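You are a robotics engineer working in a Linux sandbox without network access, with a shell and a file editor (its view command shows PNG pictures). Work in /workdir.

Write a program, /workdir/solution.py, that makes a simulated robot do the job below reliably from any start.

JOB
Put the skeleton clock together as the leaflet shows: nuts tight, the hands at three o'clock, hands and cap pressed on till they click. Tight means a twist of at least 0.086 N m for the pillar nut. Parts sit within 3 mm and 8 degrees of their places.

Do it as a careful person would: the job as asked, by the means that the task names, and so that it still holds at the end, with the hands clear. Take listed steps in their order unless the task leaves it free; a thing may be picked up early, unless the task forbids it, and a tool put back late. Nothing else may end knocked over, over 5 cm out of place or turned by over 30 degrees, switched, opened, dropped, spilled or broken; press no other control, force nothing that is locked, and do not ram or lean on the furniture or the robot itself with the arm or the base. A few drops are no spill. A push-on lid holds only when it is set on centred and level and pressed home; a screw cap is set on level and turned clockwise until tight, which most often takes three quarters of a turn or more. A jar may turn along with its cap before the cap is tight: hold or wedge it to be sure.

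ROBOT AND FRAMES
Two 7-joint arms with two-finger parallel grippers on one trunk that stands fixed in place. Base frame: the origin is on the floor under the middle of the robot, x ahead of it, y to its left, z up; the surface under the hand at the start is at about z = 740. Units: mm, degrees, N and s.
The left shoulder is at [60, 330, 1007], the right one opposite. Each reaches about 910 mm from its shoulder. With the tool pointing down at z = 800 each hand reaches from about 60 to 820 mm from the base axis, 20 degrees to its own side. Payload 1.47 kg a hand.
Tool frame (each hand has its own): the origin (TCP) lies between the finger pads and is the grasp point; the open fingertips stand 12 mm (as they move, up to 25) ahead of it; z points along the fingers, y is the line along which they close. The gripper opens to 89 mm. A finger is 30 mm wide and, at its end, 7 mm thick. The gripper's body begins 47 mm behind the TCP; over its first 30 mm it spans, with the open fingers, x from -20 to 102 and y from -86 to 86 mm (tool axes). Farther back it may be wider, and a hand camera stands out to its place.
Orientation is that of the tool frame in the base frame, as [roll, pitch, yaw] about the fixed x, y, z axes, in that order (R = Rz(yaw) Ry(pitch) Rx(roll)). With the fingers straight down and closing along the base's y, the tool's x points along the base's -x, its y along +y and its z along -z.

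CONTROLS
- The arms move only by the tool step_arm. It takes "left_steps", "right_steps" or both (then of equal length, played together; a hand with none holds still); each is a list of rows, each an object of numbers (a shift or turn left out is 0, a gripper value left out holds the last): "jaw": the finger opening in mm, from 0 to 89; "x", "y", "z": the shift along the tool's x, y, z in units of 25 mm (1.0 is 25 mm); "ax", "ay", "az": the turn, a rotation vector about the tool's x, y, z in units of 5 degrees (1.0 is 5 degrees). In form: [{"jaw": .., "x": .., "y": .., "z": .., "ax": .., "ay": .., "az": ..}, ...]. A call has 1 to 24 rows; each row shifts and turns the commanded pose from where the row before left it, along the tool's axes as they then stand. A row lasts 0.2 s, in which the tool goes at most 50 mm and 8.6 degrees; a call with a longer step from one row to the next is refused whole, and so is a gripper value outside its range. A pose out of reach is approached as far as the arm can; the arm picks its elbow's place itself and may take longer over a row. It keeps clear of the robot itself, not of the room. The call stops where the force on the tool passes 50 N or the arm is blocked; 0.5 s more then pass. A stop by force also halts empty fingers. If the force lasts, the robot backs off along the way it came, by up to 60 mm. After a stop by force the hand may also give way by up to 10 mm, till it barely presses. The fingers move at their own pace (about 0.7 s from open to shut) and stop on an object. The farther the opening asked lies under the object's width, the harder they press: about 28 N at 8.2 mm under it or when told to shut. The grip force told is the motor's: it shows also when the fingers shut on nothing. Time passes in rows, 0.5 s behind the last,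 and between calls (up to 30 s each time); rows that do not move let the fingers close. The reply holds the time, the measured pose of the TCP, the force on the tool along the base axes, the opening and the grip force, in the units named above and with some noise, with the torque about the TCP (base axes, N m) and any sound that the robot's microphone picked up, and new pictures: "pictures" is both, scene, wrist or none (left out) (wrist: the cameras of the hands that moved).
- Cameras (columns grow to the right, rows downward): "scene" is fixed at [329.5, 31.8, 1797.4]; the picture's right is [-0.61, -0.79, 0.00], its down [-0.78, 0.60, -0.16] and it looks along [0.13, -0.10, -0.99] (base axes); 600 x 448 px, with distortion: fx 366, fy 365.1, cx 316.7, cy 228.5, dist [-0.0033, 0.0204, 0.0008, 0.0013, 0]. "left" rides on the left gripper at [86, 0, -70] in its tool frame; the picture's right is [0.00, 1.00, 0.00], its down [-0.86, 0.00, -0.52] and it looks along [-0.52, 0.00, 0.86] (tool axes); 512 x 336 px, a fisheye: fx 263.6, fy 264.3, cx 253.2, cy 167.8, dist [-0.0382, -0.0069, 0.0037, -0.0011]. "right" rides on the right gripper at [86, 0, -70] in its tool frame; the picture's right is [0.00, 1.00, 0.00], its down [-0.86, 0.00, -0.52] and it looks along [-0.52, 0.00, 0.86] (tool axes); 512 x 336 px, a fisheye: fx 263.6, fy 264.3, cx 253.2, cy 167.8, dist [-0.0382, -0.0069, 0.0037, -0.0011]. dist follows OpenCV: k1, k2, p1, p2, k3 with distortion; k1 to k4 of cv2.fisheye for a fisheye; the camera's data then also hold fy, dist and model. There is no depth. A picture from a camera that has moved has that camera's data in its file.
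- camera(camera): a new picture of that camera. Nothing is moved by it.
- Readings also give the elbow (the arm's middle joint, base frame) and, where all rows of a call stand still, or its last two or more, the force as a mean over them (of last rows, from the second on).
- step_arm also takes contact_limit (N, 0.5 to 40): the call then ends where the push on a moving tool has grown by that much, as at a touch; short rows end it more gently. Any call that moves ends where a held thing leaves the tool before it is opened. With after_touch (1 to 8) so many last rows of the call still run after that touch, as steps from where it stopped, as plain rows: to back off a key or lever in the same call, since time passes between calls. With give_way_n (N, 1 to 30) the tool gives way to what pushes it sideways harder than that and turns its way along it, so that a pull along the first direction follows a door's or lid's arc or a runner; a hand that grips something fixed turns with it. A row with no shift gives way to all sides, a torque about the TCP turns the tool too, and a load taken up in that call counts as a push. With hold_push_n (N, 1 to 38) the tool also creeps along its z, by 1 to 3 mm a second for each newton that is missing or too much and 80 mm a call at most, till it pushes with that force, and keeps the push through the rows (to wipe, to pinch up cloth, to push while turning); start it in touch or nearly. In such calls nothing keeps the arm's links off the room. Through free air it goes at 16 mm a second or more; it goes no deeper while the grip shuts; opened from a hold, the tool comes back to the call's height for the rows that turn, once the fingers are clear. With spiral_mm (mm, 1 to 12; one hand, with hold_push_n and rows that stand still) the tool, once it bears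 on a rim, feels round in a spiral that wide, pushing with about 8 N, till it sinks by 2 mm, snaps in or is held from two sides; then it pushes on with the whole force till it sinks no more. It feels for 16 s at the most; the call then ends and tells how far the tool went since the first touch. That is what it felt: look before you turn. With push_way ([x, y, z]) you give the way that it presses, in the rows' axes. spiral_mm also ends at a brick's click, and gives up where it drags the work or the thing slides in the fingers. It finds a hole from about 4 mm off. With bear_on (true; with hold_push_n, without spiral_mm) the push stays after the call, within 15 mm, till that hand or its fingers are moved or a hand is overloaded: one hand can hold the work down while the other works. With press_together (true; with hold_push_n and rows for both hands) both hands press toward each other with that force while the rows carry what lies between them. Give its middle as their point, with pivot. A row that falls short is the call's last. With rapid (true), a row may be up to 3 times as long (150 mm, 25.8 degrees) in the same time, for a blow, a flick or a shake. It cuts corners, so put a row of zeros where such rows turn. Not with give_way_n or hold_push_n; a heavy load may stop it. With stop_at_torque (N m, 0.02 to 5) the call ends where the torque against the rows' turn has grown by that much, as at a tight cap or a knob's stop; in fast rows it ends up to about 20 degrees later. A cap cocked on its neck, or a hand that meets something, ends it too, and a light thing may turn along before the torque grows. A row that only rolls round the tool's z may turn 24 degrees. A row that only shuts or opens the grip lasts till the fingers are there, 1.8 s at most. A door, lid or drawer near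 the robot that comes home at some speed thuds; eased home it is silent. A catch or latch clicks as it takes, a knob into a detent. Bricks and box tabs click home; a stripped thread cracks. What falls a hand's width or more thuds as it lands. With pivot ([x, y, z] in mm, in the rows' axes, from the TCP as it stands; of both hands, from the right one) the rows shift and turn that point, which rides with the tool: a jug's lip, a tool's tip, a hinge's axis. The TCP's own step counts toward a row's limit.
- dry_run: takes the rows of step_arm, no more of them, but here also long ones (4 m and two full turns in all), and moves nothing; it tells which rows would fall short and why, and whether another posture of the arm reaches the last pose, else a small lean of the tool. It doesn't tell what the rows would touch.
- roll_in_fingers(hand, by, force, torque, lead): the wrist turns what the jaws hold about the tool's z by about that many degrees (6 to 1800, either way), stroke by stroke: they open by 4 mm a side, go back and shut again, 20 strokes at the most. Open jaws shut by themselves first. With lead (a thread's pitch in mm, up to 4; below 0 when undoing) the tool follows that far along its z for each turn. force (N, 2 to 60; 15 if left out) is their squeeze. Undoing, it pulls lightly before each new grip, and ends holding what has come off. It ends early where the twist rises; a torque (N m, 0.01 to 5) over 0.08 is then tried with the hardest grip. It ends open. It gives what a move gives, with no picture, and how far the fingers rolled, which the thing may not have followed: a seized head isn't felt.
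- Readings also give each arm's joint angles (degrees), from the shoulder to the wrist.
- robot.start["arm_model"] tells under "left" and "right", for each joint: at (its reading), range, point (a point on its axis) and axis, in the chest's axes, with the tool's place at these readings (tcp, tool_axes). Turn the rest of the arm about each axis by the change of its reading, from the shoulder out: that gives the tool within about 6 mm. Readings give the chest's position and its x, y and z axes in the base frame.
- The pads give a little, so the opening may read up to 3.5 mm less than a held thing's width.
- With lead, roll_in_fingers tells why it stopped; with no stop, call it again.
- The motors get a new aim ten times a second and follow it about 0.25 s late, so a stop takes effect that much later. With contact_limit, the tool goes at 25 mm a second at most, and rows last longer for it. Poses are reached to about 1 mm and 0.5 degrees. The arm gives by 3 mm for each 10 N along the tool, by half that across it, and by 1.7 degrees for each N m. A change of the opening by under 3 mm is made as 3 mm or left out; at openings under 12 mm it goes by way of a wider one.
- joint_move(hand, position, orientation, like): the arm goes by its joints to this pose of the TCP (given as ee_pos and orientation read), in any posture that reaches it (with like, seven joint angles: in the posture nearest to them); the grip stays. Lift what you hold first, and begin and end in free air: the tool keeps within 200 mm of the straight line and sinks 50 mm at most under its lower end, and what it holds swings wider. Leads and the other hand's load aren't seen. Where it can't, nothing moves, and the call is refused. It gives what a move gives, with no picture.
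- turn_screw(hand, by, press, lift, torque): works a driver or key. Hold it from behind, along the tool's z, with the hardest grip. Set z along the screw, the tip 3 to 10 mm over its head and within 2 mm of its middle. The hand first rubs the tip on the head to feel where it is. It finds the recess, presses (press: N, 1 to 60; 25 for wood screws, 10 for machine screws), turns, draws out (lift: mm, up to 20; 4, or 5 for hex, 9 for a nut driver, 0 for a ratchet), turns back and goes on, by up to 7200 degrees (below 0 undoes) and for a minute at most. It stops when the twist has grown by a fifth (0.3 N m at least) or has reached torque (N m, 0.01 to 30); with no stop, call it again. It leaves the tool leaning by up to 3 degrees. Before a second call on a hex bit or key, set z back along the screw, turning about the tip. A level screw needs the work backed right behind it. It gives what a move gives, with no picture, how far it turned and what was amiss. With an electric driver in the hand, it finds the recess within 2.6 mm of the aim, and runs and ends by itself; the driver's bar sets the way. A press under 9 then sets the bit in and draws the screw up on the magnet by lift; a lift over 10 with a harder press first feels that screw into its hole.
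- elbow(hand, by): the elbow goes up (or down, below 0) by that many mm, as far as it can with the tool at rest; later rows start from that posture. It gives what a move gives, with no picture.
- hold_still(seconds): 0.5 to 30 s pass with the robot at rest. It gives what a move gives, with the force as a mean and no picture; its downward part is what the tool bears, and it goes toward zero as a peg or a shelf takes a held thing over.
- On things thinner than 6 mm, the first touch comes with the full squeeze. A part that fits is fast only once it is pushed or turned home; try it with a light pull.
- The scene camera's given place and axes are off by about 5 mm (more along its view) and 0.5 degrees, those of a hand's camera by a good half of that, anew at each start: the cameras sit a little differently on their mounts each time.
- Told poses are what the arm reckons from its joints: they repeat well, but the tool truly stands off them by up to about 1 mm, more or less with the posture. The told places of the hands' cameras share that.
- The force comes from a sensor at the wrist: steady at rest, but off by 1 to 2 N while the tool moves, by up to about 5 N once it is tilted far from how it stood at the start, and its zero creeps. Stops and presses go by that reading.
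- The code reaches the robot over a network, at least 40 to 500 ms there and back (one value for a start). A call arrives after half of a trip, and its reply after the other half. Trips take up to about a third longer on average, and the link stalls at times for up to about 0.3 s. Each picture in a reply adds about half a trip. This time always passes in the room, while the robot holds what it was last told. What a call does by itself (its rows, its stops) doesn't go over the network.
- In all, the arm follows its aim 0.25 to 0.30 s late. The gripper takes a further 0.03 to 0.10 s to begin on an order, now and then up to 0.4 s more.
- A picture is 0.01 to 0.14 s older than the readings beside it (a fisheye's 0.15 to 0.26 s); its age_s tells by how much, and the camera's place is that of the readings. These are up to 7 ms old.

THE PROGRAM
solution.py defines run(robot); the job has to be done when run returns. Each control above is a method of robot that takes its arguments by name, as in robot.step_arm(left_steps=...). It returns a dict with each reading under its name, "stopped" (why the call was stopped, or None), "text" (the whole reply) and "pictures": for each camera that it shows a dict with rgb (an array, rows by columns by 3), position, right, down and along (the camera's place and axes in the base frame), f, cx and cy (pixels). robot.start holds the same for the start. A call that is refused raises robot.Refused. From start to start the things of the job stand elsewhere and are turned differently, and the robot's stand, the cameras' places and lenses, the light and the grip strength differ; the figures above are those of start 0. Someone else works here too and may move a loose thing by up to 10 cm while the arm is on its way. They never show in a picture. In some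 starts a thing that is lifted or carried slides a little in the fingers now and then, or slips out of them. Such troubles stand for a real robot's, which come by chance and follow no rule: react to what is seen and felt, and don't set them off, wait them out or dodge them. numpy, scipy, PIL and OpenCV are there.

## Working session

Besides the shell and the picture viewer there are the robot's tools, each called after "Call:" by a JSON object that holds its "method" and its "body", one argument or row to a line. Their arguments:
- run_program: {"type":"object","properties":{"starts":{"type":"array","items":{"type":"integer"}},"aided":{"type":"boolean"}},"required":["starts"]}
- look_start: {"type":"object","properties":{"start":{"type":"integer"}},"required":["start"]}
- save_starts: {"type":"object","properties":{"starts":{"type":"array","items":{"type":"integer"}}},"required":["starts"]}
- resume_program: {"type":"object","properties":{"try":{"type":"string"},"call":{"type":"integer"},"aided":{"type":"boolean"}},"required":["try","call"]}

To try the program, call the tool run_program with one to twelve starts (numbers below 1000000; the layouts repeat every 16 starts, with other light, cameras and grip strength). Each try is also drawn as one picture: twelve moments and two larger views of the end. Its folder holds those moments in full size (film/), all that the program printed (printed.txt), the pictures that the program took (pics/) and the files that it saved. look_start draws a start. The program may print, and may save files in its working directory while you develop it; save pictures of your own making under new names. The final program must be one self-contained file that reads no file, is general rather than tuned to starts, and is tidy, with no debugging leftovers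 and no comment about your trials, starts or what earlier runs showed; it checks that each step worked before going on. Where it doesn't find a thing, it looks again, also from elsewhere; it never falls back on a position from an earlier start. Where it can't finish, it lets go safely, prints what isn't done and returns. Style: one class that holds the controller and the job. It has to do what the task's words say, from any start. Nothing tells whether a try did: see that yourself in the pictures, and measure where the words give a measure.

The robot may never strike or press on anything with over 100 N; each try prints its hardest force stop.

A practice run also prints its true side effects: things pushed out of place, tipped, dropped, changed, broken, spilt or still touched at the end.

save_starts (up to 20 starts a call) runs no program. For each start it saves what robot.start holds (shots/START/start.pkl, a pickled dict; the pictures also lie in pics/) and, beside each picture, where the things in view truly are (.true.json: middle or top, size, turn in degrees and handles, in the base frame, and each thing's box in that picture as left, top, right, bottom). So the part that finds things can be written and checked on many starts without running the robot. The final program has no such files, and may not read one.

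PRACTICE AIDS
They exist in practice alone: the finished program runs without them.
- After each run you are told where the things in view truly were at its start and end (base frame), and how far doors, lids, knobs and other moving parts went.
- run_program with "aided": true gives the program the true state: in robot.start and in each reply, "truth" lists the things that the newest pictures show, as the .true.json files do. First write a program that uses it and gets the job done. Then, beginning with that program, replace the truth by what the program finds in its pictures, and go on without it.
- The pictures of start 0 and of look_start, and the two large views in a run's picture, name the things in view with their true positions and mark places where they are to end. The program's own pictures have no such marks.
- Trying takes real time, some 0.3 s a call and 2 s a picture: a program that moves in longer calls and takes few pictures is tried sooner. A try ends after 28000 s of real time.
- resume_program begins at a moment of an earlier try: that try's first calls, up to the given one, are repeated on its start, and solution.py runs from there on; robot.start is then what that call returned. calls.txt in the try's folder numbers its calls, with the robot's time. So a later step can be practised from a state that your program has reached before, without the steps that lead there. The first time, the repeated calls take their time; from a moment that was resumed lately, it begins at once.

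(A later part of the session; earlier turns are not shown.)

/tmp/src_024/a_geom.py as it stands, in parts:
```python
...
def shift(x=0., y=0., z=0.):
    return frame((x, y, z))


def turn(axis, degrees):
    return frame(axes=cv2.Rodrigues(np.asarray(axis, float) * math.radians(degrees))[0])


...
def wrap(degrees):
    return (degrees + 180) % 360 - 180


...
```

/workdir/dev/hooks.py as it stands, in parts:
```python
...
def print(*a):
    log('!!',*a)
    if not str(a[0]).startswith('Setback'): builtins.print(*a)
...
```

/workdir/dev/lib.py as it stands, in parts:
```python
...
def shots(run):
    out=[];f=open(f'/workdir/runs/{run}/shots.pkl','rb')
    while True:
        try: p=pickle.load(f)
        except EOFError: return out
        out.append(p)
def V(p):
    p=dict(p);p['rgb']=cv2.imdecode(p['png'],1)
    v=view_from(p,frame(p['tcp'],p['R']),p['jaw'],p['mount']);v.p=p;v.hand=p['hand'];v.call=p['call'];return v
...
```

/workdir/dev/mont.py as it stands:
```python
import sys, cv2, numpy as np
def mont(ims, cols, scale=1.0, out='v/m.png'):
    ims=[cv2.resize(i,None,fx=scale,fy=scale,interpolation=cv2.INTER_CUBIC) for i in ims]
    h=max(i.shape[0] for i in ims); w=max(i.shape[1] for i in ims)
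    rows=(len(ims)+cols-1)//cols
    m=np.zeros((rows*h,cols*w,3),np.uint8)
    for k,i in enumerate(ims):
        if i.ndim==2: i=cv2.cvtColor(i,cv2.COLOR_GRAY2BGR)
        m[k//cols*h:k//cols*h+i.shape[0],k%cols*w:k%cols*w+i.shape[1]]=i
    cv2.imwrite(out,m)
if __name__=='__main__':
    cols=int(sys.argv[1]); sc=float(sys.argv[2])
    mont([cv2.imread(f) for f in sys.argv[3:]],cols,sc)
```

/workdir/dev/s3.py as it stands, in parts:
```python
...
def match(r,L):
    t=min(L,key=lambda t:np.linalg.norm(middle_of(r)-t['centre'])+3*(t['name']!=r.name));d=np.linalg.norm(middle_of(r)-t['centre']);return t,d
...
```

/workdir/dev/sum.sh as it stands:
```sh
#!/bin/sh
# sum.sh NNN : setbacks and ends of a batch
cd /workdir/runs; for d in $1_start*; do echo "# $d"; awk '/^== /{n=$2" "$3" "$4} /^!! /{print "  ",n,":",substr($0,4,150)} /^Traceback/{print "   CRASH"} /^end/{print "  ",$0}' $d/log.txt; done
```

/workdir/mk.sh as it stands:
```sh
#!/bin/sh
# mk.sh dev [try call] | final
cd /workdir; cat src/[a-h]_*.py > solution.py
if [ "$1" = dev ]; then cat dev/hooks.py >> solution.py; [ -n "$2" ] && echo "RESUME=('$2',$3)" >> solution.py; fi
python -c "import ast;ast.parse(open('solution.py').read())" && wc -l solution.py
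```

Call:
{"method": "run_program", "body": {
  "starts": [112,113,114,115,116,117,118,119,120,121,122,123],
  "aided": true
}}

```text
start 112: the program ran to its end; ended at 1762 s after 732 calls; force stops 0; side effects: none; picture: runs/026_start112/film.png
truly, at the start (base frame, mm): clock back middle [582.0, 1.0, 797.0], turned -89.0 degrees; spring barrel middle [504.0, -353.0, 760.0], turned 40.0 degrees; great wheel middle [731.0, 69.0, 759.0], turned -179.0 degrees; copper wheel middle [704.0, -343.0, 759.0], turned 164.0 degrees; escape wheel middle [366.0, -130.0, 759.0], turned 153.0 degrees; blued anchor middle [850.0, -263.0, 759.0], turned -68.0 degrees; front plate middle [595.0, 206.0, 760.0], turned -104.0 degrees; small wheel middle [385.0, 11.0, 747.0], turned -152.0 degrees; hour wheel middle [720.0, -55.0, 756.0], turned -81.0 degrees; enamel dial middle [438.0, 245.0, 756.0], turned -104.0 degrees; pillar nut middle [613.0, -166.0, 753.0], turned -169.0 degrees; pillar nut middle [647.0, -207.0, 753.0], turned -146.0 degrees; pillar nut middle [575.0, -328.0, 746.0], turned -90.0 degrees; hour hand middle [514.0, -172.0, 752.0], turned -90.0 degrees; minute hand middle [704.0, -14.0, 744.0], turned -3.0 degrees; centre cap middle [522.0, -240.0, 755.0], turned 174.0 degrees
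truly, at the end (base frame, mm): clock back middle [581.0, 1.0, 797.0], turned -89.0 degrees; spring barrel middle [546.0, 0.0, 779.0], turned 80.0 degrees; great wheel middle [582.0, 1.0, 778.0], turned 160.0 degrees; copper wheel middle [594.0, -29.0, 778.0], turned 120.0 degrees; escape wheel middle [619.0, -15.0, 778.0], turned -123.0 degrees; front plate middle [599.0, 2.0, 808.0], turned -89.0 degrees; small wheel middle [569.0, 26.0, 811.0], turned -90.0 degrees; hour wheel middle [581.0, 1.0, 816.0], turned -29.0 degrees; enamel dial middle [581.0, 2.0, 824.0], turned -89.0 degrees; pillar nut middle [554.0, -55.0, 809.0], turned -133.0 degrees; pillar nut middle [552.0, 57.0, 809.0], turned -80.0 degrees; hour hand middle [582.0, -20.0, 834.0], turned -90.0 degrees; minute hand middle [615.0, 2.0, 843.0], turned -88.0 degrees; centre cap middle [581.0, 1.0, 854.0], turned -170.0 degrees; dial rest middle [504.0, 228.0, 746.0], turned -104.0 degrees; peg block middle [618.0, -205.0, 750.0], turned -90.0 degrees
The clock is put together.
[c732 t1762 cpu110] setbacks 0

start 113: the program ran to its end; ended at 2582 s after 1064 calls; force stops 0; side effects: none; picture: runs/026_start113/film.png
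truly, at the start (base frame, mm): clock back middle [590.0, 50.0, 797.0], turned -90.0 degrees; spring barrel middle [557.0, -333.0, 760.0], turned -16.0 degrees; great wheel middle [671.0, -301.0, 759.0], turned 73.0 degrees; copper wheel middle [868.0, -262.0, 759.0], turned 135.0 degrees; escape wheel middle [615.0, -180.0, 767.0], turned -113.0 degrees; blued anchor middle [751.0, -55.0, 759.0], turned 112.0 degrees; front plate middle [655.0, 304.0, 760.0], turned -83.0 degrees; small wheel middle [361.0, 67.0, 747.0], turned -90.0 degrees; hour wheel middle [417.0, -194.0, 752.0], turned -152.0 degrees; enamel dial middle [495.0, 284.0, 756.0], turned -83.0 degrees; pillar nut middle [603.0, -65.0, 749.0], turned 86.0 degrees; pillar nut middle [550.0, -126.0, 753.0], turned 157.0 degrees; pillar nut middle [566.0, -182.0, 753.0], turned 103.0 degrees; hour hand middle [433.0, 1.0, 744.0], turned -87.0 degrees; minute hand middle [742.0, -13.0, 744.0], turned 92.0 degrees; centre cap middle [520.0, -190.0, 754.0], turned 155.0 degrees
truly, at the end (base frame, mm): clock back middle [590.0, 50.0, 797.0], turned -90.0 degrees; spring barrel middle [554.0, 50.0, 779.0], turned 17.0 degrees; great wheel middle [590.0, 50.0, 778.0], turned 120.0 degrees; copper wheel middle [602.0, 20.0, 778.0], turned -111.0 degrees; escape wheel middle [628.0, 33.0, 778.0], turned -108.0 degrees; front plate middle [608.0, 51.0, 808.0], turned -89.0 degrees; small wheel middle [578.0, 75.0, 811.0], turned -44.0 degrees; hour wheel middle [590.0, 50.0, 816.0], turned -140.0 degrees; enamel dial middle [590.0, 50.0, 824.0], turned -89.0 degrees; pillar nut middle [562.0, -6.0, 809.0], turned 71.0 degrees; pillar nut middle [562.0, 106.0, 809.0], turned 175.0 degrees; hour hand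 middle [591.0, 30.0, 834.0], turned -88.0 degrees; minute hand middle [624.0, 50.0, 843.0], turned -91.0 degrees; centre cap middle [590.0, 50.0, 854.0], turned 156.0 degrees; dial rest middle [562.0, 293.0, 746.0], turned -83.0 degrees; peg block middle [618.0, -155.0, 750.0], turned -90.0 degrees
The clock is put together.
[c1064 t2582 cpu288] setbacks 8

start 114: the program ran to its end; ended at 1847 s after 712 calls; force stops 0; side effects: none; picture: runs/026_start114/film.png
truly, at the start (base frame, mm): clock back middle [595.0, 101.0, 797.0], turned -92.0 degrees; spring barrel middle [871.0, -196.0, 760.0], turned -75.0 degrees; great wheel middle [588.0, -294.0, 759.0], turned 141.0 degrees; copper wheel middle [672.0, -225.0, 759.0], turned -174.0 degrees; escape wheel middle [411.0, 91.0, 759.0], turned -1.0 degrees; blued anchor middle [365.0, -93.0, 759.0], turned -105.0 degrees; front plate middle [662.0, 306.0, 760.0], turned -89.0 degrees; small wheel middle [592.0, -30.0, 755.0], turned 84.0 degrees; hour wheel middle [353.0, 1.0, 752.0], turned -121.0 degrees; enamel dial middle [501.0, 303.0, 756.0], turned -89.0 degrees; pillar nut middle [560.0, -114.0, 753.0], turned -169.0 degrees; pillar nut middle [599.0, -128.0, 753.0], turned -97.0 degrees; pillar nut middle [469.0, -254.0, 746.0], turned -19.0 degrees; hour hand middle [499.0, -35.0, 752.0], turned -131.0 degrees; minute hand middle [718.0, 92.0, 744.0], turned -2.0 degrees; centre cap middle [580.0, -226.0, 747.0], turned -47.0 degrees
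truly, at the end (base frame, mm): clock back middle [595.0, 101.0, 797.0], turned -92.0 degrees; spring barrel middle [559.0, 102.0, 779.0], turned -21.0 degrees; great wheel middle [595.0, 101.0, 778.0], turned -174.0 degrees; escape wheel middle [631.0, 83.0, 778.0], turned -32.0 degrees; front plate middle [613.0, 100.0, 808.0], turned -91.0 degrees; small wheel middle [584.0, 125.0, 811.0], turned 47.0 degrees; hour wheel middle [595.0, 101.0, 816.0], turned -132.0 degrees; enamel dial middle [595.0, 101.0, 824.0], turned -91.0 degrees; pillar nut middle [661.0, 99.0, 809.0], turned 54.0 degrees; hour hand middle [594.0, 80.0, 834.0], turned -93.0 degrees; minute hand middle [628.0, 100.0, 843.0], turned -91.0 degrees; centre cap middle [595.0, 101.0, 854.0], turned -18.0 degrees; dial rest middle [569.0, 304.0, 746.0], turned -89.0 degrees
The clock is put together.
[c712 t1847 cpu88] setbacks 0

start 115: the program ran to its end; ended at 2228 s after 910 calls; force stops 0; side effects: none; picture: runs/026_start115/film.png
truly, at the start (base frame, mm): clock back middle [618.0, 48.0, 797.0], turned -92.0 degrees; spring barrel middle [419.0, 19.0, 760.0], turned 114.0 degrees; great wheel middle [412.0, -207.0, 759.0], turned 133.0 degrees; copper wheel middle [800.0, -322.0, 759.0], turned 33.0 degrees; escape wheel middle [661.0, -130.0, 767.0], turned -122.0 degrees; blued anchor middle [642.0, -343.0, 759.0], turned 13.0 degrees; front plate middle [752.0, 281.0, 760.0], turned -91.0 degrees; small wheel middle [591.0, -219.0, 755.0], turned 77.0 degrees; hour wheel middle [770.0, -106.0, 760.0], turned 76.0 degrees; enamel dial middle [590.0, 284.0, 756.0], turned -91.0 degrees; pillar nut middle [713.0, -116.0, 753.0], turned 45.0 degrees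; pillar nut middle [588.0, -147.0, 753.0], turned -103.0 degrees; pillar nut middle [678.0, -231.0, 753.0], turned 39.0 degrees; hour hand middle [553.0, -92.0, 752.0], turned -117.0 degrees; minute hand middle [789.0, -5.0, 744.0], turned -110.0 degrees; centre cap middle [493.0, -211.0, 747.0], turned 121.0 degrees
truly, at the end (base frame, mm): clock back middle [618.0, 48.0, 797.0], turned -91.0 degrees; spring barrel middle [582.0, 49.0, 779.0], turned 98.0 degrees; great wheel middle [618.0, 48.0, 778.0], turned 156.0 degrees; copper wheel middle [629.0, 17.0, 778.0], turned 133.0 degrees; escape wheel middle [655.0, 31.0, 778.0], turned -127.0 degrees; blued anchor middle [657.0, 56.0, 778.0], turned -91.0 degrees; front plate middle [636.0, 47.0, 808.0], turned -92.0 degrees; small wheel middle [607.0, 73.0, 811.0], turned 170.0 degrees; hour wheel middle [618.0, 48.0, 816.0], turned 87.0 degrees; enamel dial middle [617.0, 48.0, 824.0], turned -91.0 degrees; pillar nut middle [591.0, 105.0, 809.0], turned 169.0 degrees; hour hand middle [617.0, 27.0, 834.0], turned -92.0 degrees; minute hand middle [652.0, 47.0, 843.0], turned -92.0 degrees; centre cap middle [618.0, 48.0, 854.0], turned 135.0 degrees; dial rest middle [658.0, 283.0, 746.0], turned -91.0 degrees
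The clock is put together.
[c910 t2227 cpu119] setbacks 4

start 116: the program ran to its end; ended at 1969 s after 810 calls; force stops 0; side effects: none; picture: runs/026_start116/film.png
truly, at the start (base frame, mm): clock back middle [570.0, 50.0, 797.0], turned -90.0 degrees; spring barrel middle [742.0, 64.0, 764.0], turned -16.0 degrees; great wheel middle [411.0, -249.0, 759.0], turned 167.0 degrees; copper wheel middle [784.0, -229.0, 759.0], turned -99.0 degrees; escape wheel middle [403.0, 117.0, 759.0], turned 145.0 degrees; blued anchor middle [366.0, -118.0, 759.0], turned 11.0 degrees; front plate middle [677.0, 257.0, 760.0], turned -90.0 degrees; small wheel middle [619.0, -220.0, 755.0], turned -170.0 degrees; hour wheel middle [582.0, -291.0, 752.0], turned -57.0 degrees; enamel dial middle [516.0, 256.0, 756.0], turned -90.0 degrees; pillar nut middle [541.0, -122.0, 753.0], turned 176.0 degrees; pillar nut middle [548.0, -155.0, 753.0], turned 90.0 degrees; pillar nut middle [560.0, -225.0, 753.0], turned -2.0 degrees; hour hand middle [352.0, -19.0, 744.0], turned -175.0 degrees; minute hand middle [734.0, 71.0, 744.0], turned 4.0 degrees; centre cap middle [397.0, -179.0, 747.0], turned 139.0 degrees
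truly, at the end (base frame, mm): clock back middle [570.0, 50.0, 797.0], turned -90.0 degrees; spring barrel middle [534.0, 50.0, 779.0], turned -48.0 degrees; great wheel middle [570.0, 50.0, 778.0], turned -157.0 degrees; copper wheel middle [583.0, 19.0, 778.0], turned -83.0 degrees; escape wheel middle [607.0, 34.0, 778.0], turned 114.0 degrees; front plate middle [589.0, 50.0, 808.0], turned -90.0 degrees; small wheel middle [559.0, 75.0, 811.0], turned -73.0 degrees; hour wheel middle [570.0, 51.0, 816.0], turned -27.0 degrees; enamel dial middle [571.0, 50.0, 824.0], turned -90.0 degrees; pillar nut middle [636.0, 50.0, 809.0], turned -155.0 degrees; pillar nut middle [542.0, -6.0, 809.0], turned 17.0 degrees; pillar nut middle [542.0, 106.0, 809.0], turned 76.0 degrees; hour hand middle [570.0, 30.0, 834.0], turned -91.0 degrees; minute hand middle [604.0, 51.0, 843.0], turned -89.0 degrees; centre cap middle [570.0, 50.0, 854.0], turned 153.0 degrees; dial rest middle [584.0, 256.0, 746.0], turned -90.0 degrees
The clock is put together.
[c810 t1968 cpu123] setbacks 2

start 117: the program ran to its end; ended at 2232 s after 993 calls; force stops 0; side effects: none; picture: runs/026_start117/film.png
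truly, at the start (base frame, mm): clock back middle [690.0, 50.0, 797.0], turned -90.0 degrees; spring barrel middle [840.0, 129.0, 760.0], turned 123.0 degrees; great wheel middle [839.0, -79.0, 767.0], turned -72.0 degrees; copper wheel middle [478.0, -119.0, 759.0], turned 7.0 degrees; escape wheel middle [526.0, -38.0, 759.0], turned 144.0 degrees; blued anchor middle [477.0, -232.0, 759.0], turned 168.0 degrees; front plate middle [775.0, 286.0, 760.0], turned -81.0 degrees; small wheel middle [775.0, -323.0, 747.0], turned 165.0 degrees; hour wheel middle [847.0, -291.0, 752.0], turned -172.0 degrees; enamel dial middle [616.0, 260.0, 756.0], turned -81.0 degrees; pillar nut middle [702.0, -58.0, 750.0], turned 3.0 degrees; pillar nut middle [651.0, -160.0, 753.0], turned -91.0 degrees; pillar nut middle [662.0, -299.0, 746.0], turned 114.0 degrees; hour hand middle [635.0, -83.0, 752.0], turned -21.0 degrees; minute hand middle [840.0, 19.0, 744.0], turned 15.0 degrees; centre cap middle [700.0, -310.0, 747.0], turned 144.0 degrees
truly, at the end (base frame, mm): clock back middle [654.0, 67.0, 797.0], turned -89.0 degrees; spring barrel middle [619.0, 66.0, 779.0], turned 111.0 degrees; great wheel middle [655.0, 67.0, 778.0], turned -31.0 degrees; copper wheel middle [667.0, 36.0, 778.0], turned 13.0 degrees; escape wheel middle [692.0, 51.0, 778.0], turned -156.0 degrees; front plate middle [672.0, 68.0, 808.0], turned -88.0 degrees; small wheel middle [642.0, 90.0, 811.0], turned 173.0 degrees; hour wheel middle [654.0, 67.0, 816.0], turned -162.0 degrees; enamel dial middle [654.0, 67.0, 824.0], turned -88.0 degrees; pillar nut middle [625.0, 122.0, 809.0], turned -155.0 degrees; pillar nut middle [628.0, 10.0, 809.0], turned 161.0 degrees; hour hand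 middle [655.0, 46.0, 834.0], turned -89.0 degrees; minute hand middle [688.0, 69.0, 843.0], turned -87.0 degrees; centre cap middle [654.0, 67.0, 854.0], turned -165.0 degrees
The clock is put together.
[c993 t2232 cpu124] setbacks 4

start 118: the program ran to its end; ended at 2454 s after 944 calls; force stops 0; side effects: none; picture: runs/026_start118/film.png
truly, at the start (base frame, mm): clock back middle [667.0, 146.0, 797.0], turned 91.0 degrees; spring barrel middle [768.0, -263.0, 760.0], turned 136.0 degrees; great wheel middle [834.0, 210.0, 759.0], turned -134.0 degrees; copper wheel middle [517.0, -143.0, 759.0], turned -17.0 degrees; escape wheel middle [693.0, -130.0, 767.0], turned -84.0 degrees; blued anchor middle [564.0, -120.0, 747.0], turned -170.0 degrees; front plate middle [772.0, 446.0, 755.0], turned -16.0 degrees; small wheel middle [866.0, 74.0, 747.0], turned 99.0 degrees; hour wheel middle [471.0, 50.0, 752.0], turned -57.0 degrees; enamel dial middle [586.0, 390.0, 756.0], turned -99.0 degrees; pillar nut middle [704.0, 21.0, 753.0], turned -1.0 degrees; pillar nut middle [674.0, -76.0, 753.0], turned -33.0 degrees; pillar nut middle [676.0, -198.0, 746.0], turned -26.0 degrees; hour hand middle [575.0, -47.0, 746.0], turned -86.0 degrees; minute hand middle [804.0, 104.0, 744.0], turned -3.0 degrees; centre cap middle [446.0, -58.0, 747.0], turned -49.0 degrees
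truly, at the end (base frame, mm): clock back middle [666.0, 146.0, 797.0], turned 92.0 degrees; spring barrel middle [702.0, 147.0, 779.0], turned -148.0 degrees; great wheel middle [666.0, 145.0, 778.0], turned -131.0 degrees; copper wheel middle [653.0, 176.0, 778.0], turned -30.0 degrees; escape wheel middle [628.0, 162.0, 778.0], turned -7.0 degrees; blued anchor middle [628.0, 135.0, 778.0], turned 91.0 degrees; front plate middle [649.0, 145.0, 808.0], turned 92.0 degrees; small wheel middle [680.0, 122.0, 811.0], turned 45.0 degrees; hour wheel middle [666.0, 145.0, 816.0], turned -75.0 degrees; enamel dial middle [666.0, 146.0, 824.0], turned 92.0 degrees; pillar nut middle [600.0, 143.0, 809.0], turned -30.0 degrees; pillar nut middle [692.0, 203.0, 809.0], turned 87.0 degrees; hour hand middle [665.0, 166.0, 834.0], turned 93.0 degrees; minute hand middle [632.0, 145.0, 843.0], turned 91.0 degrees; centre cap middle [666.0, 146.0, 854.0], turned -19.0 degrees; dial rest middle [653.0, 379.0, 746.0], turned -99.0 degrees
The clock is put together.
[c944 t2454 cpu156] setbacks 3

start 119: the program ran to its end; ended at 1852 s after 755 calls; force stops 0; side effects: none; picture: runs/026_start119/film.png
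truly, at the start (base frame, mm): clock back middle [590.0, 50.0, 797.0], turned -90.0 degrees; spring barrel middle [892.0, -231.0, 760.0], turned 178.0 degrees; great wheel middle [383.0, -68.0, 759.0], turned 107.0 degrees; copper wheel middle [597.0, -300.0, 759.0], turned -150.0 degrees; escape wheel middle [762.0, -25.0, 759.0], turned -99.0 degrees; blued anchor middle [389.0, -180.0, 759.0], turned -62.0 degrees; front plate middle [734.0, 258.0, 760.0], turned -90.0 degrees; small wheel middle [444.0, 164.0, 747.0], turned 104.0 degrees; hour wheel middle [618.0, -221.0, 760.0], turned 52.0 degrees; enamel dial middle [572.0, 258.0, 756.0], turned -90.0 degrees; pillar nut middle [583.0, -69.0, 751.0], turned -135.0 degrees; pillar nut middle [582.0, -138.0, 753.0], turned 118.0 degrees; pillar nut middle [548.0, -210.0, 753.0], turned 90.0 degrees; hour hand middle [387.0, 35.0, 744.0], turned 47.0 degrees; minute hand middle [738.0, 40.0, 744.0], turned 5.0 degrees; centre cap middle [384.0, -225.0, 747.0], turned -80.0 degrees
truly, at the end (base frame, mm): clock back middle [590.0, 50.0, 797.0], turned -89.0 degrees; spring barrel middle [554.0, 50.0, 779.0], turned -156.0 degrees; great wheel middle [590.0, 50.0, 778.0], turned 109.0 degrees; copper wheel middle [602.0, 19.0, 778.0], turned -45.0 degrees; escape wheel middle [627.0, 33.0, 778.0], turned -109.0 degrees; blued anchor middle [628.0, 59.0, 778.0], turned -93.0 degrees; front plate middle [608.0, 50.0, 808.0], turned -89.0 degrees; small wheel middle [578.0, 73.0, 811.0], turned 67.0 degrees; hour wheel middle [590.0, 50.0, 816.0], turned 67.0 degrees; enamel dial middle [589.0, 50.0, 824.0], turned -89.0 degrees; pillar nut middle [563.0, -7.0, 809.0], turned 147.0 degrees; hour hand middle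 [591.0, 29.0, 834.0], turned -87.0 degrees; minute hand middle [624.0, 51.0, 843.0], turned -88.0 degrees; centre cap middle [590.0, 50.0, 854.0], turned -64.0 degrees; dial rest middle [640.0, 258.0, 746.0], turned -90.0 degrees; peg block middle [618.0, -155.0, 750.0], turned -90.0 degrees
The clock is put together.
[c755 t1852 cpu94] setbacks 0

start 120: the program ran to its end; ended at 2469 s after 938 calls; force stops 0; side effects: none; picture: runs/026_start120/film.png
truly, at the start (base frame, mm): clock back middle [564.0, -51.0, 797.0], turned -91.0 degrees; spring barrel middle [662.0, -391.0, 760.0], turned 70.0 degrees; great wheel middle [418.0, -133.0, 759.0], turned -131.0 degrees; copper wheel middle [689.0, -71.0, 756.0], turned 137.0 degrees; escape wheel middle [699.0, 67.0, 759.0], turned 125.0 degrees; blued anchor middle [408.0, -229.0, 759.0], turned 114.0 degrees; front plate middle [693.0, 182.0, 760.0], turned -89.0 degrees; small wheel middle [347.0, -182.0, 747.0], turned 36.0 degrees; hour wheel middle [816.0, -350.0, 752.0], turned 120.0 degrees; enamel dial middle [532.0, 180.0, 756.0], turned -89.0 degrees; pillar nut middle [626.0, -195.0, 753.0], turned 40.0 degrees; pillar nut middle [551.0, -238.0, 753.0], turned 5.0 degrees; pillar nut middle [589.0, -365.0, 746.0], turned -156.0 degrees; hour hand middle [503.0, -221.0, 752.0], turned -90.0 degrees; minute hand middle [715.0, -89.0, 744.0], turned 6.0 degrees; centre cap middle [423.0, -278.0, 747.0], turned 38.0 degrees
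truly, at the end (base frame, mm): clock back middle [564.0, -52.0, 797.0], turned -92.0 degrees; spring barrel middle [529.0, -51.0, 779.0], turned 100.0 degrees; great wheel middle [564.0, -53.0, 778.0], turned 154.0 degrees; copper wheel middle [576.0, -83.0, 778.0], turned 109.0 degrees; escape wheel middle [601.0, -70.0, 778.0], turned 179.0 degrees; blued anchor middle [602.0, -44.0, 778.0], turned -110.0 degrees; front plate middle [583.0, -53.0, 808.0], turned -92.0 degrees; small wheel middle [554.0, -28.0, 811.0], turned 110.0 degrees; hour wheel middle [564.0, -52.0, 816.0], turned 160.0 degrees; enamel dial middle [564.0, -52.0, 824.0], turned -92.0 degrees; pillar nut middle [538.0, 5.0, 809.0], turned -155.0 degrees; pillar nut middle [630.0, -54.0, 809.0], turned -19.0 degrees; pillar nut middle [535.0, -107.0, 809.0], turned -79.0 degrees; hour hand middle [564.0, -73.0, 834.0], turned -92.0 degrees; minute hand middle [598.0, -53.0, 843.0], turned -91.0 degrees; centre cap middle [564.0, -52.0, 854.0], turned -50.0 degrees
The clock is put together.
[c938 t2469 cpu124] setbacks 6

start 121: the program ran to its end; ended at 1899 s after 783 calls; force stops 0; side effects: none; picture: runs/026_start121/film.png
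truly, at the start (base frame, mm): clock back middle [541.0, -50.0, 797.0], turned 88.0 degrees; spring barrel middle [717.0, -69.0, 760.0], turned -14.0 degrees; great wheel middle [797.0, -193.0, 767.0], turned 75.0 degrees; copper wheel middle [779.0, -395.0, 759.0], turned 74.0 degrees; escape wheel middle [475.0, -322.0, 759.0], turned 179.0 degrees; blued anchor middle [799.0, -138.0, 748.0], turned 1.0 degrees; front plate middle [700.0, 193.0, 760.0], turned -94.0 degrees; small wheel middle [682.0, 66.0, 747.0], turned -33.0 degrees; hour wheel middle [706.0, -368.0, 752.0], turned -98.0 degrees; enamel dial middle [539.0, 204.0, 756.0], turned -94.0 degrees; pillar nut middle [622.0, -177.0, 753.0], turned 140.0 degrees; pillar nut middle [610.0, -228.0, 753.0], turned -126.0 degrees; pillar nut middle [593.0, -325.0, 753.0], turned -29.0 degrees; hour hand middle [454.0, -225.0, 744.0], turned -109.0 degrees; minute hand middle [798.0, -72.0, 744.0], turned -12.0 degrees; centre cap middle [526.0, -377.0, 747.0], turned -28.0 degrees
truly, at the end (base frame, mm): clock back middle [541.0, -51.0, 797.0], turned 88.0 degrees; spring barrel middle [577.0, -52.0, 779.0], turned -18.0 degrees; great wheel middle [540.0, -51.0, 778.0], turned 89.0 degrees; copper wheel middle [529.0, -19.0, 778.0], turned -167.0 degrees; escape wheel middle [504.0, -33.0, 778.0], turned -172.0 degrees; blued anchor middle [501.0, -59.0, 778.0], turned 87.0 degrees; front plate middle [523.0, -51.0, 808.0], turned 88.0 degrees; small wheel middle [552.0, -76.0, 811.0], turned -71.0 degrees; hour wheel middle [540.0, -51.0, 816.0], turned -69.0 degrees; enamel dial middle [541.0, -51.0, 824.0], turned 88.0 degrees; pillar nut middle [567.0, -108.0, 809.0], turned -145.0 degrees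; pillar nut middle [570.0, 4.0, 809.0], turned -80.0 degrees; pillar nut middle [475.0, -49.0, 809.0], turned -52.0 degrees; hour hand middle [541.0, -30.0, 834.0], turned 89.0 degrees; minute hand middle [507.0, -50.0, 843.0], turned 89.0 degrees; centre cap middle [541.0, -51.0, 854.0], turned 0.0 degrees
The clock is put together.
[c783 t1899 cpu129] setbacks 0

start 122: the program ran to its end; ended at 2221 s after 961 calls; force stops 0; side effects: none; picture: runs/026_start122/film.png
truly, at the start (base frame, mm): clock back middle [622.0, 158.0, 797.0], turned -87.0 degrees; spring barrel middle [713.0, -224.0, 760.0], turned 87.0 degrees; great wheel middle [767.0, 156.0, 759.0], turned 80.0 degrees; copper wheel middle [543.0, -29.0, 767.0], turned -106.0 degrees; escape wheel middle [750.0, -159.0, 759.0], turned 95.0 degrees; blued anchor middle [812.0, -196.0, 759.0], turned -78.0 degrees; front plate middle [720.0, 419.0, 760.0], turned -80.0 degrees; small wheel middle [539.0, -89.0, 755.0], turned -63.0 degrees; hour wheel middle [693.0, -64.0, 760.0], turned 97.0 degrees; enamel dial middle [561.0, 392.0, 756.0], turned -80.0 degrees; pillar nut middle [610.0, 38.0, 750.0], turned 1.0 degrees; pillar nut middle [606.0, -25.0, 753.0], turned -7.0 degrees; pillar nut middle [490.0, -116.0, 746.0], turned 168.0 degrees; hour hand middle [471.0, 43.0, 744.0], turned -15.0 degrees; minute hand middle [787.0, 133.0, 744.0], turned -3.0 degrees; centre cap middle [565.0, -151.0, 747.0], turned -5.0 degrees
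truly, at the end (base frame, mm): clock back middle [618.0, 161.0, 797.0], turned -84.0 degrees; spring barrel middle [582.0, 157.0, 779.0], turned 140.0 degrees; great wheel middle [618.0, 161.0, 778.0], turned 86.0 degrees; copper wheel middle [633.0, 131.0, 778.0], turned -130.0 degrees; escape wheel middle [656.0, 148.0, 778.0], turned -170.0 degrees; blued anchor middle [656.0, 174.0, 778.0], turned -82.0 degrees; front plate middle [635.0, 163.0, 808.0], turned -83.0 degrees; small wheel middle [603.0, 184.0, 811.0], turned -75.0 degrees; hour wheel middle [618.0, 161.0, 816.0], turned 53.0 degrees; enamel dial middle [618.0, 161.0, 824.0], turned -84.0 degrees; pillar nut middle [583.0, 214.0, 809.0], turned -18.0 degrees; pillar nut middle [596.0, 102.0, 809.0], turned -88.0 degrees; hour hand middle [619.0, 140.0, 834.0], turned -85.0 degrees; minute hand middle [651.0, 165.0, 843.0], turned -82.0 degrees; centre cap middle [618.0, 161.0, 854.0], turned -23.0 degrees; dial rest middle [628.0, 403.0, 746.0], turned -80.0 degrees
The clock is put together.
[c960 t2221 cpu143] setbacks 5

start 123: the program ran to its end; ended at 1876 s after 752 calls; force stops 0; side effects: none; picture: runs/026_start123/film.png
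truly, at the start (base frame, mm): clock back middle [590.0, 100.0, 797.0], turned -90.0 degrees; spring barrel middle [660.0, -253.0, 760.0], turned 11.0 degrees; great wheel middle [397.0, -26.0, 759.0], turned 138.0 degrees; copper wheel middle [716.0, -75.0, 767.0], turned 164.0 degrees; escape wheel middle [788.0, -150.0, 759.0], turned 1.0 degrees; blued anchor middle [752.0, 7.0, 759.0], turned 139.0 degrees; front plate middle [727.0, 307.0, 760.0], turned -91.0 degrees; small wheel middle [814.0, -215.0, 747.0], turned 47.0 degrees; hour wheel middle [649.0, -109.0, 760.0], turned -22.0 degrees; enamel dial middle [565.0, 311.0, 756.0], turned -91.0 degrees; pillar nut middle [548.0, -50.0, 753.0], turned 90.0 degrees; pillar nut middle [548.0, -105.0, 753.0], turned 90.0 degrees; pillar nut middle [460.0, -219.0, 746.0], turned -61.0 degrees; hour hand middle [495.0, -46.0, 752.0], turned -56.0 degrees; minute hand middle [742.0, 86.0, 744.0], turned 50.0 degrees; centre cap middle [388.0, -110.0, 747.0], turned 146.0 degrees
truly, at the end (base frame, mm): clock back middle [590.0, 99.0, 797.0], turned -90.0 degrees; spring barrel middle [554.0, 100.0, 779.0], turned 45.0 degrees; great wheel middle [589.0, 100.0, 778.0], turned 138.0 degrees; copper wheel middle [601.0, 68.0, 778.0], turned -106.0 degrees; escape wheel middle [627.0, 83.0, 778.0], turned 20.0 degrees; front plate middle [608.0, 100.0, 808.0], turned -90.0 degrees; small wheel middle [578.0, 124.0, 811.0], turned 145.0 degrees; hour wheel middle [589.0, 100.0, 816.0], turned -6.0 degrees; enamel dial middle [590.0, 99.0, 824.0], turned -90.0 degrees; pillar nut middle [562.0, 155.0, 809.0], turned 51.0 degrees; pillar nut middle [562.0, 43.0, 809.0], turned 28.0 degrees; hour hand middle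 [589.0, 79.0, 834.0], turned -91.0 degrees; minute hand middle [623.0, 100.0, 843.0], turned -89.0 degrees; centre cap middle [590.0, 99.0, 854.0], turned 177.0 degrees; dial rest middle [633.0, 309.0, 746.0], turned -91.0 degrees
The clock is put together.
[c752 t1876 cpu94] setbacks 0
```

```bash
cd /workdir && ./mk.sh final && dev/sum.sh 026 | cut -c1-150 && cd dev && export OMP_NUM_THREADS=1 && python - <<'EOF'
from lib import *
for s in range(112,124):
    last=None;out=[]
    for p in shots(f'026_start{s}'):
        for t in p['truth'] or []:
            if t['name']=='blued anchor' and abs(t['centre'][2]-778)<2 and t['yaw']!=last: last=t['yaw'];out.append((p['call'],p['tag'],t['yaw']))
    print(s,out)
EOF
```

```text
2002 solution.py
# 026_start112
   centre cap [c692 : The clock is put together.
   end [c732 t1762 cpu110]
# 026_start113
   copper wheel [c150 : Setback: the copper wheel slipped out of the fingers
   escape wheel [c235 : Setback: the escape wheel slipped out of the fingers
   pillar nut [c505 : Setback: the pillar nut slipped out of the fingers
   pillar nut [c521 : Setback: the pillar nut has moved
   pillar nut [c547 : Setback: the pillar nut has moved
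   pillar nut [c580 : Setback: there is no way to grip the pillar nut
   pillar nut [c669 : Setback: the fingers did not get hold of the pillar nut
   minute hand [c875 : Setback: the minute hand slipped out of the fingers
   centre cap [c1024 : The clock is put together.
   end [c1064 t2582 cpu288]
# 026_start114
   centre cap [c671 : The clock is put together.
   end [c712 t1847 cpu88]
# 026_start115
   great wheel [c111 : Setback: the great wheel slipped out of the fingers
   blued anchor [c334 : Setback: the blued anchor slipped out of the fingers
   minute hand [c775 : Setback: the fingers did not get hold of the minute hand
   minute hand [c791 : Setback: the fingers did not get hold of the minute hand
   centre cap [c869 : The clock is put together.
   end [c910 t2227 cpu119]
# 026_start116
   spring barrel [c98 : Setback: the spring barrel slipped out of the fingers
   copper wheel [c220 : Setback: the copper wheel slipped out of the fingers
   centre cap [c768 : The clock is put together.
   end [c810 t1968 cpu123]
# 026_start117
   copper wheel [c215 : Setback: the copper wheel slipped out of the fingers
   front plate [c386 : Setback: the front plate slipped out of the fingers
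   pillar nut [c449 : Setback: the pillar nut slipped out of the fingers
   pillar nut [c527 : Setback: the pillar nut slipped out of the fingers
   centre cap [c951 : The clock is put together.
   end [c993 t2232 cpu124]
# 026_start118
   small wheel [c549 : Setback: the small wheel has moved
   hour hand [c684 : Setback: the hour hand slipped out of the fingers
   minute hand [c828 : Setback: the fingers did not get hold of the minute hand
   centre cap [c907 : The clock is put together.
   end [c944 t2454 cpu156]
# 026_start119
   centre cap [c711 : The clock is put together.
   end [c755 t1852 cpu94]
# 026_start120
   great wheel [c113 : Setback: the great wheel slipped out of the fingers
   escape wheel [c248 : Setback: the escape wheel does not go down
   front plate [c382 : Setback: the front plate slipped out of the fingers
   pillar nut [c474 : Setback: the pillar nut slipped out of the fingers
   pillar nut [c547 : Setback: the pillar nut is not seen on its seat
   centre cap [c833 : Setback: the centre cap slipped out of the fingers
   centre cap [c896 : The clock is put together.
   end [c938 t2469 cpu124]
# 026_start121
   centre cap [c745 : The clock is put together.
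   end [c783 t1899 cpu129]
# 026_start122
   pillar nut [c482 : Setback: the nut is upside down
   pillar nut [c503 : Setback: the pillar nut is caught
   pillar nut [c527 : Setback: the pillar nut is caught
   pillar nut [c554 : Setback: the pillar nut is caught
   pillar nut [c599 : Setback: the clock is not where it was
   centre cap [c920 : The clock is put together.
   end [c960 t2221 cpu143]
# 026_start123
   centre cap [c714 : The clock is put together.
   end [c752 t1876 cpu94]
112 [(306, 'confirm', -91.0)]
113 [(414, 'confirm', -91.0), (421, 'confirm', -90.0)]
114 [(265, 'confirm', -91.0)]
115 [(383, 'confirm', -95.0), (390, 'confirm', -90.0), (397, 'confirm', -89.0), (404, 'confirm', -92.0), (516, 'confirm', -91.0), (527, 'confirm', -92.0), (588, 'confirm', -91.0)]
116 [(375, 'confirm', -92.0), (454, 'confirm', -91.0), (488, 'confirm', -92.0)]
117 [(371, 'confirm', -90.0)]
118 [(319, 'confirm', 91.0), (491, 'confirm', 92.0), (526, 'confirm', 91.0)]
119 [(289, 'confirm', -94.0), (370, 'confirm', -93.0)]
120 [(360, 'confirm', -103.0), (367, 'confirm', -110.0), (374, 'confirm', -109.0), (462, 'confirm', -110.0)]
121 [(362, 'confirm', 86.0), (448, 'confirm', 87.0)]
122 [(326, 'confirm', -86.0), (530, 'look_round', -85.0), (556, 'look_round', -84.0), (582, 'look_round', -82.0)]
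123 [(287, 'confirm', -92.0)]
```

```bash
cd /workdir && awk '/^== blued/{p=1} /^== front/{p=0} p' runs/026_start120/log.txt | cut -c1-200; for s in 115 119; do echo; awk '/^== blued/{p=1} /^== front/{p=0} p' runs/026_start$s/log.txt | tail -22| grep -E "line_up|confirm|slide" | cut -c1-120; done; cd dev; export OMP_NUM_THREADS=1; python - <<'EOF'
from lib import *
ims=[]
for p in shots('026_start120'):
    if 330<=p['call']<=374 and p['tag'] in('grasp','line_up','confirm'):
        v=V(p);im=v.p['rgb'][...,::-1][110:300,166:346];im=cv2.resize(im,None,fx=2,fy=2,interpolation=cv2.INTER_CUBIC);cv2.putText(im,f"{p['call']} {p['tag']}",(5,20),0,.6,(0,255,255),2);ims.append(im)
mont(ims,5,out='../v/m.png')
EOF
```

```text
== blued anchor [c326 t758 cpu73]
  examine blued anchor [ 409.7 -232.8  740. ] y114.2 t0.0 s0.76 (err [ 1. -0.  1.] y114.0 t0)
    joints park [c327 t761 cpu73] J[28, -51, -21, 149, -16, 80, 17] side 111 ez 1230
   -> right blued anchor [ 409.  -232.7  739.7] y114.2 t0.1 s0.67 (err [ 0. -0.  0.] y114.0 t0) [c334 t776 cpu78] J[6, -8, 9, 150, 7, 38, -87] side 7 ez 1304
  grasp blued anchor right w 12 jaw 28 tilt 0 roll -111 cost 0.0
    grasp c336 [-0.2 -1.  -0. ] [ 0.  -0.   0.7] s0.64 L256
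   held 12.0 [ 0.2  0.1 -0.7] [ 0.   0.  -0.1]
    line_up c344 [ 0.9  1.3 -0.1] [ 2.8 -1.2  0.1] s0.35 L211
    clock [563.6 -50.3 739.9] y-90.7 t0.1 0.64 [([564.0, -51.0], -91.0)]
    slide to 34.7: 34.3 [0.4 0.2] [ 0.3  0.8 -0.4]
    slide to -1.5: 3.9 [1.1 1.8] [-0.6  1.7  7.1]
    slide to -1.5: 3.8 [0.9 1.5] [-0.5  1.4  7.1]
    slide to -1.5: 3.8 [1.2 1.4] [-0.4  1.3  6.9]
    slide to -1.5: 3.8 [0.8 1.4] [-0.6  1.2  7.4]
    slide to -1.5: 3.8 [1.  0.6] [1.5 2.  6.4]
    clock [563.  -51.  739.8] y-91.0 t0.1 0.60 [([564.0, -52.0], -91.0)]
    confirm c360 skew 5.0 [-0.1  0.4  0. ]
    slide to 1.0: 1.0 [-1.7 -0.9] [-0.2 -0.2 -0.1]
    clock [563.1 -50.9 739.7] y-91.0 t0.0 0.59 [([564.0, -52.0], -91.0)]
    confirm c367 skew 0.1 [-0.   0.5 -0.1]
    slide to -3.5: 0.9 [-1.  -0.5] [-0.2 -0.1  0.3]
    clock [563.4 -50.7 739.7] y-91.0 t0.1 0.60 [([564.0, -52.0], -91.0)]
    confirm c374 skew 1.7 [-0.1  0.6 -0.3]
  DONE blued anchor [603.9 -37.7 758.6] y-89.3 t0.4 s0.30 (err [1. 2. 0.] y-109.0 t0) [c375 t865 cpu79]
    lookout [c382 t876 cpu79] J[-4, -24, 34, 127, -8, 42, 35] side 77 ez 1292

    line_up c376 [ 0.1 -0.  -0.1] [-0.2 -1.  -0.1] s0.39 L243
    slide to 34.7: 34.2 [0.1 0.3] [ 1.  -0.9 -0.4]
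    slide to -1.5: -0.5 [ 0.3 -0.2] [ 2.4 -2.2  1.4]
    confirm c383 skew -3.6 [0.6 0.1 1. ]
    slide to 1.0: 0.7 [-0.1  0.5] [ 0.1 -0.4 -0.2]
    confirm c390 skew 2.9 [0.6 0.1 1. ]
    slide to -3.5: 0.6 [0.  0.1] [ 0.  -0.1  0.1]
    confirm c397 skew 4.0 [0.6 0.4 0.4]
    slide to 1.0: 0.8 [-0.1  0.3] [ 0.2 -0.6  0. ]
    confirm c404 skew -0.1 [0.7 0.3 0.9]

    line_up c282 [-0.2 -0.2  0.2] [-0.4  0.   1.6] s0.43 L239
    slide to 34.7: 34.7 [-0.2 -0.1] [ 0.2 -0.5 -1.1]
    slide to -1.5: -0.0 [ 0.  -0.2] [ 0.1 -0.7  0.1]
    confirm c289 skew -2.6 [0.5 0.  0.9]
    slide to -3.5: 1.1 [-0.1  0.1] [-0.4 -0.6 -0.1]
    confirm c296 skew -3.5 [ 0.4 -0.   0.9]
```

View /workdir/v/m.png

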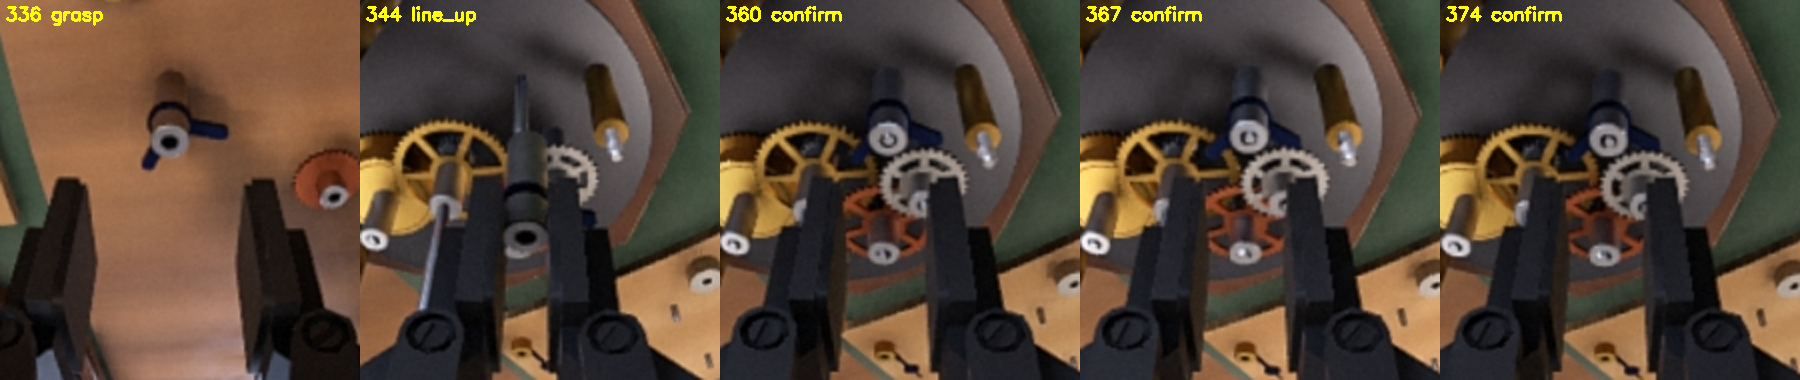

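```bash
cd /workdir/dev && export OMP_NUM_THREADS=1 && cat > anch.py <<'EOF'
from lib import *
import re,os
cases=[]
for d in sorted(glob.glob('/workdir/runs/0[12]*_start*')):
    run=os.path.basename(d)
    if not os.path.exists(d+'/log.txt') or not os.path.exists(d+'/states.pkl') or int(run[:3])<19: continue
    name=None;want={};clock=None
    for l in open(d+'/log.txt'):
        if l.startswith('== '): name=l[3:].split(' [')[0]
        m=re.match(r'\s+clock \[\s*([-\d.]+)\s+([-\d.]+)\s+([-\d.]+)\s*\] y([-\d.]+)',l)
        if m: clock=shift(*map(float,m.groups()[:3]))@turn(Z,float(m.group(4)))
        m=re.match(r'\s+confirm c(\d+) skew ([-\d.]+)',l)
        if m and name in('blued anchor','hour hand','minute hand'): want[int(m.group(1))]=(name,float(m.group(2)),clock)
    if not want: continue
    try: S=shots(run)
    except Exception as e: continue
    for p in S:
        if p['call'] in want and p.get('truth'):
            name,skew,clock=want[p['call']]
            t=[t for t in p['truth'] if t['name']==name];c=[t for t in p['truth'] if t['name']=='clock back']
            if t and c: cases.append(dict(run=run,p=p,name=name,skew=skew,clock=clock,true=wrap(t[0]['yaw']-c[0]['yaw'])))
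pickle.dump(cases,open('/tmp/anch.pkl','wb'))
for n in('blued anchor','hour hand','minute hand'):
    e=np.array([c['skew']-c['true'] for c in cases if c['name']==n]);print(n,len(e),e.mean().round(2),e.std().round(2),np.sort(e).round(1)[[0,1,2,3,-4,-3,-2,-1]])
EOF
python anch.py
```

```text
blued anchor 75 1.06 3.8 [-3.  -2.1 -2.  -1.7  4.4 17.  19.1 19.7]
hour hand 50 0.2 0.5 [-1.  -0.9 -0.7 -0.7  1.   1.   1.1  1.2]
minute hand 56 -0.33 0.91 [-3.4 -3.1 -1.9 -1.8  0.9  1.   1.3  2.5]
```

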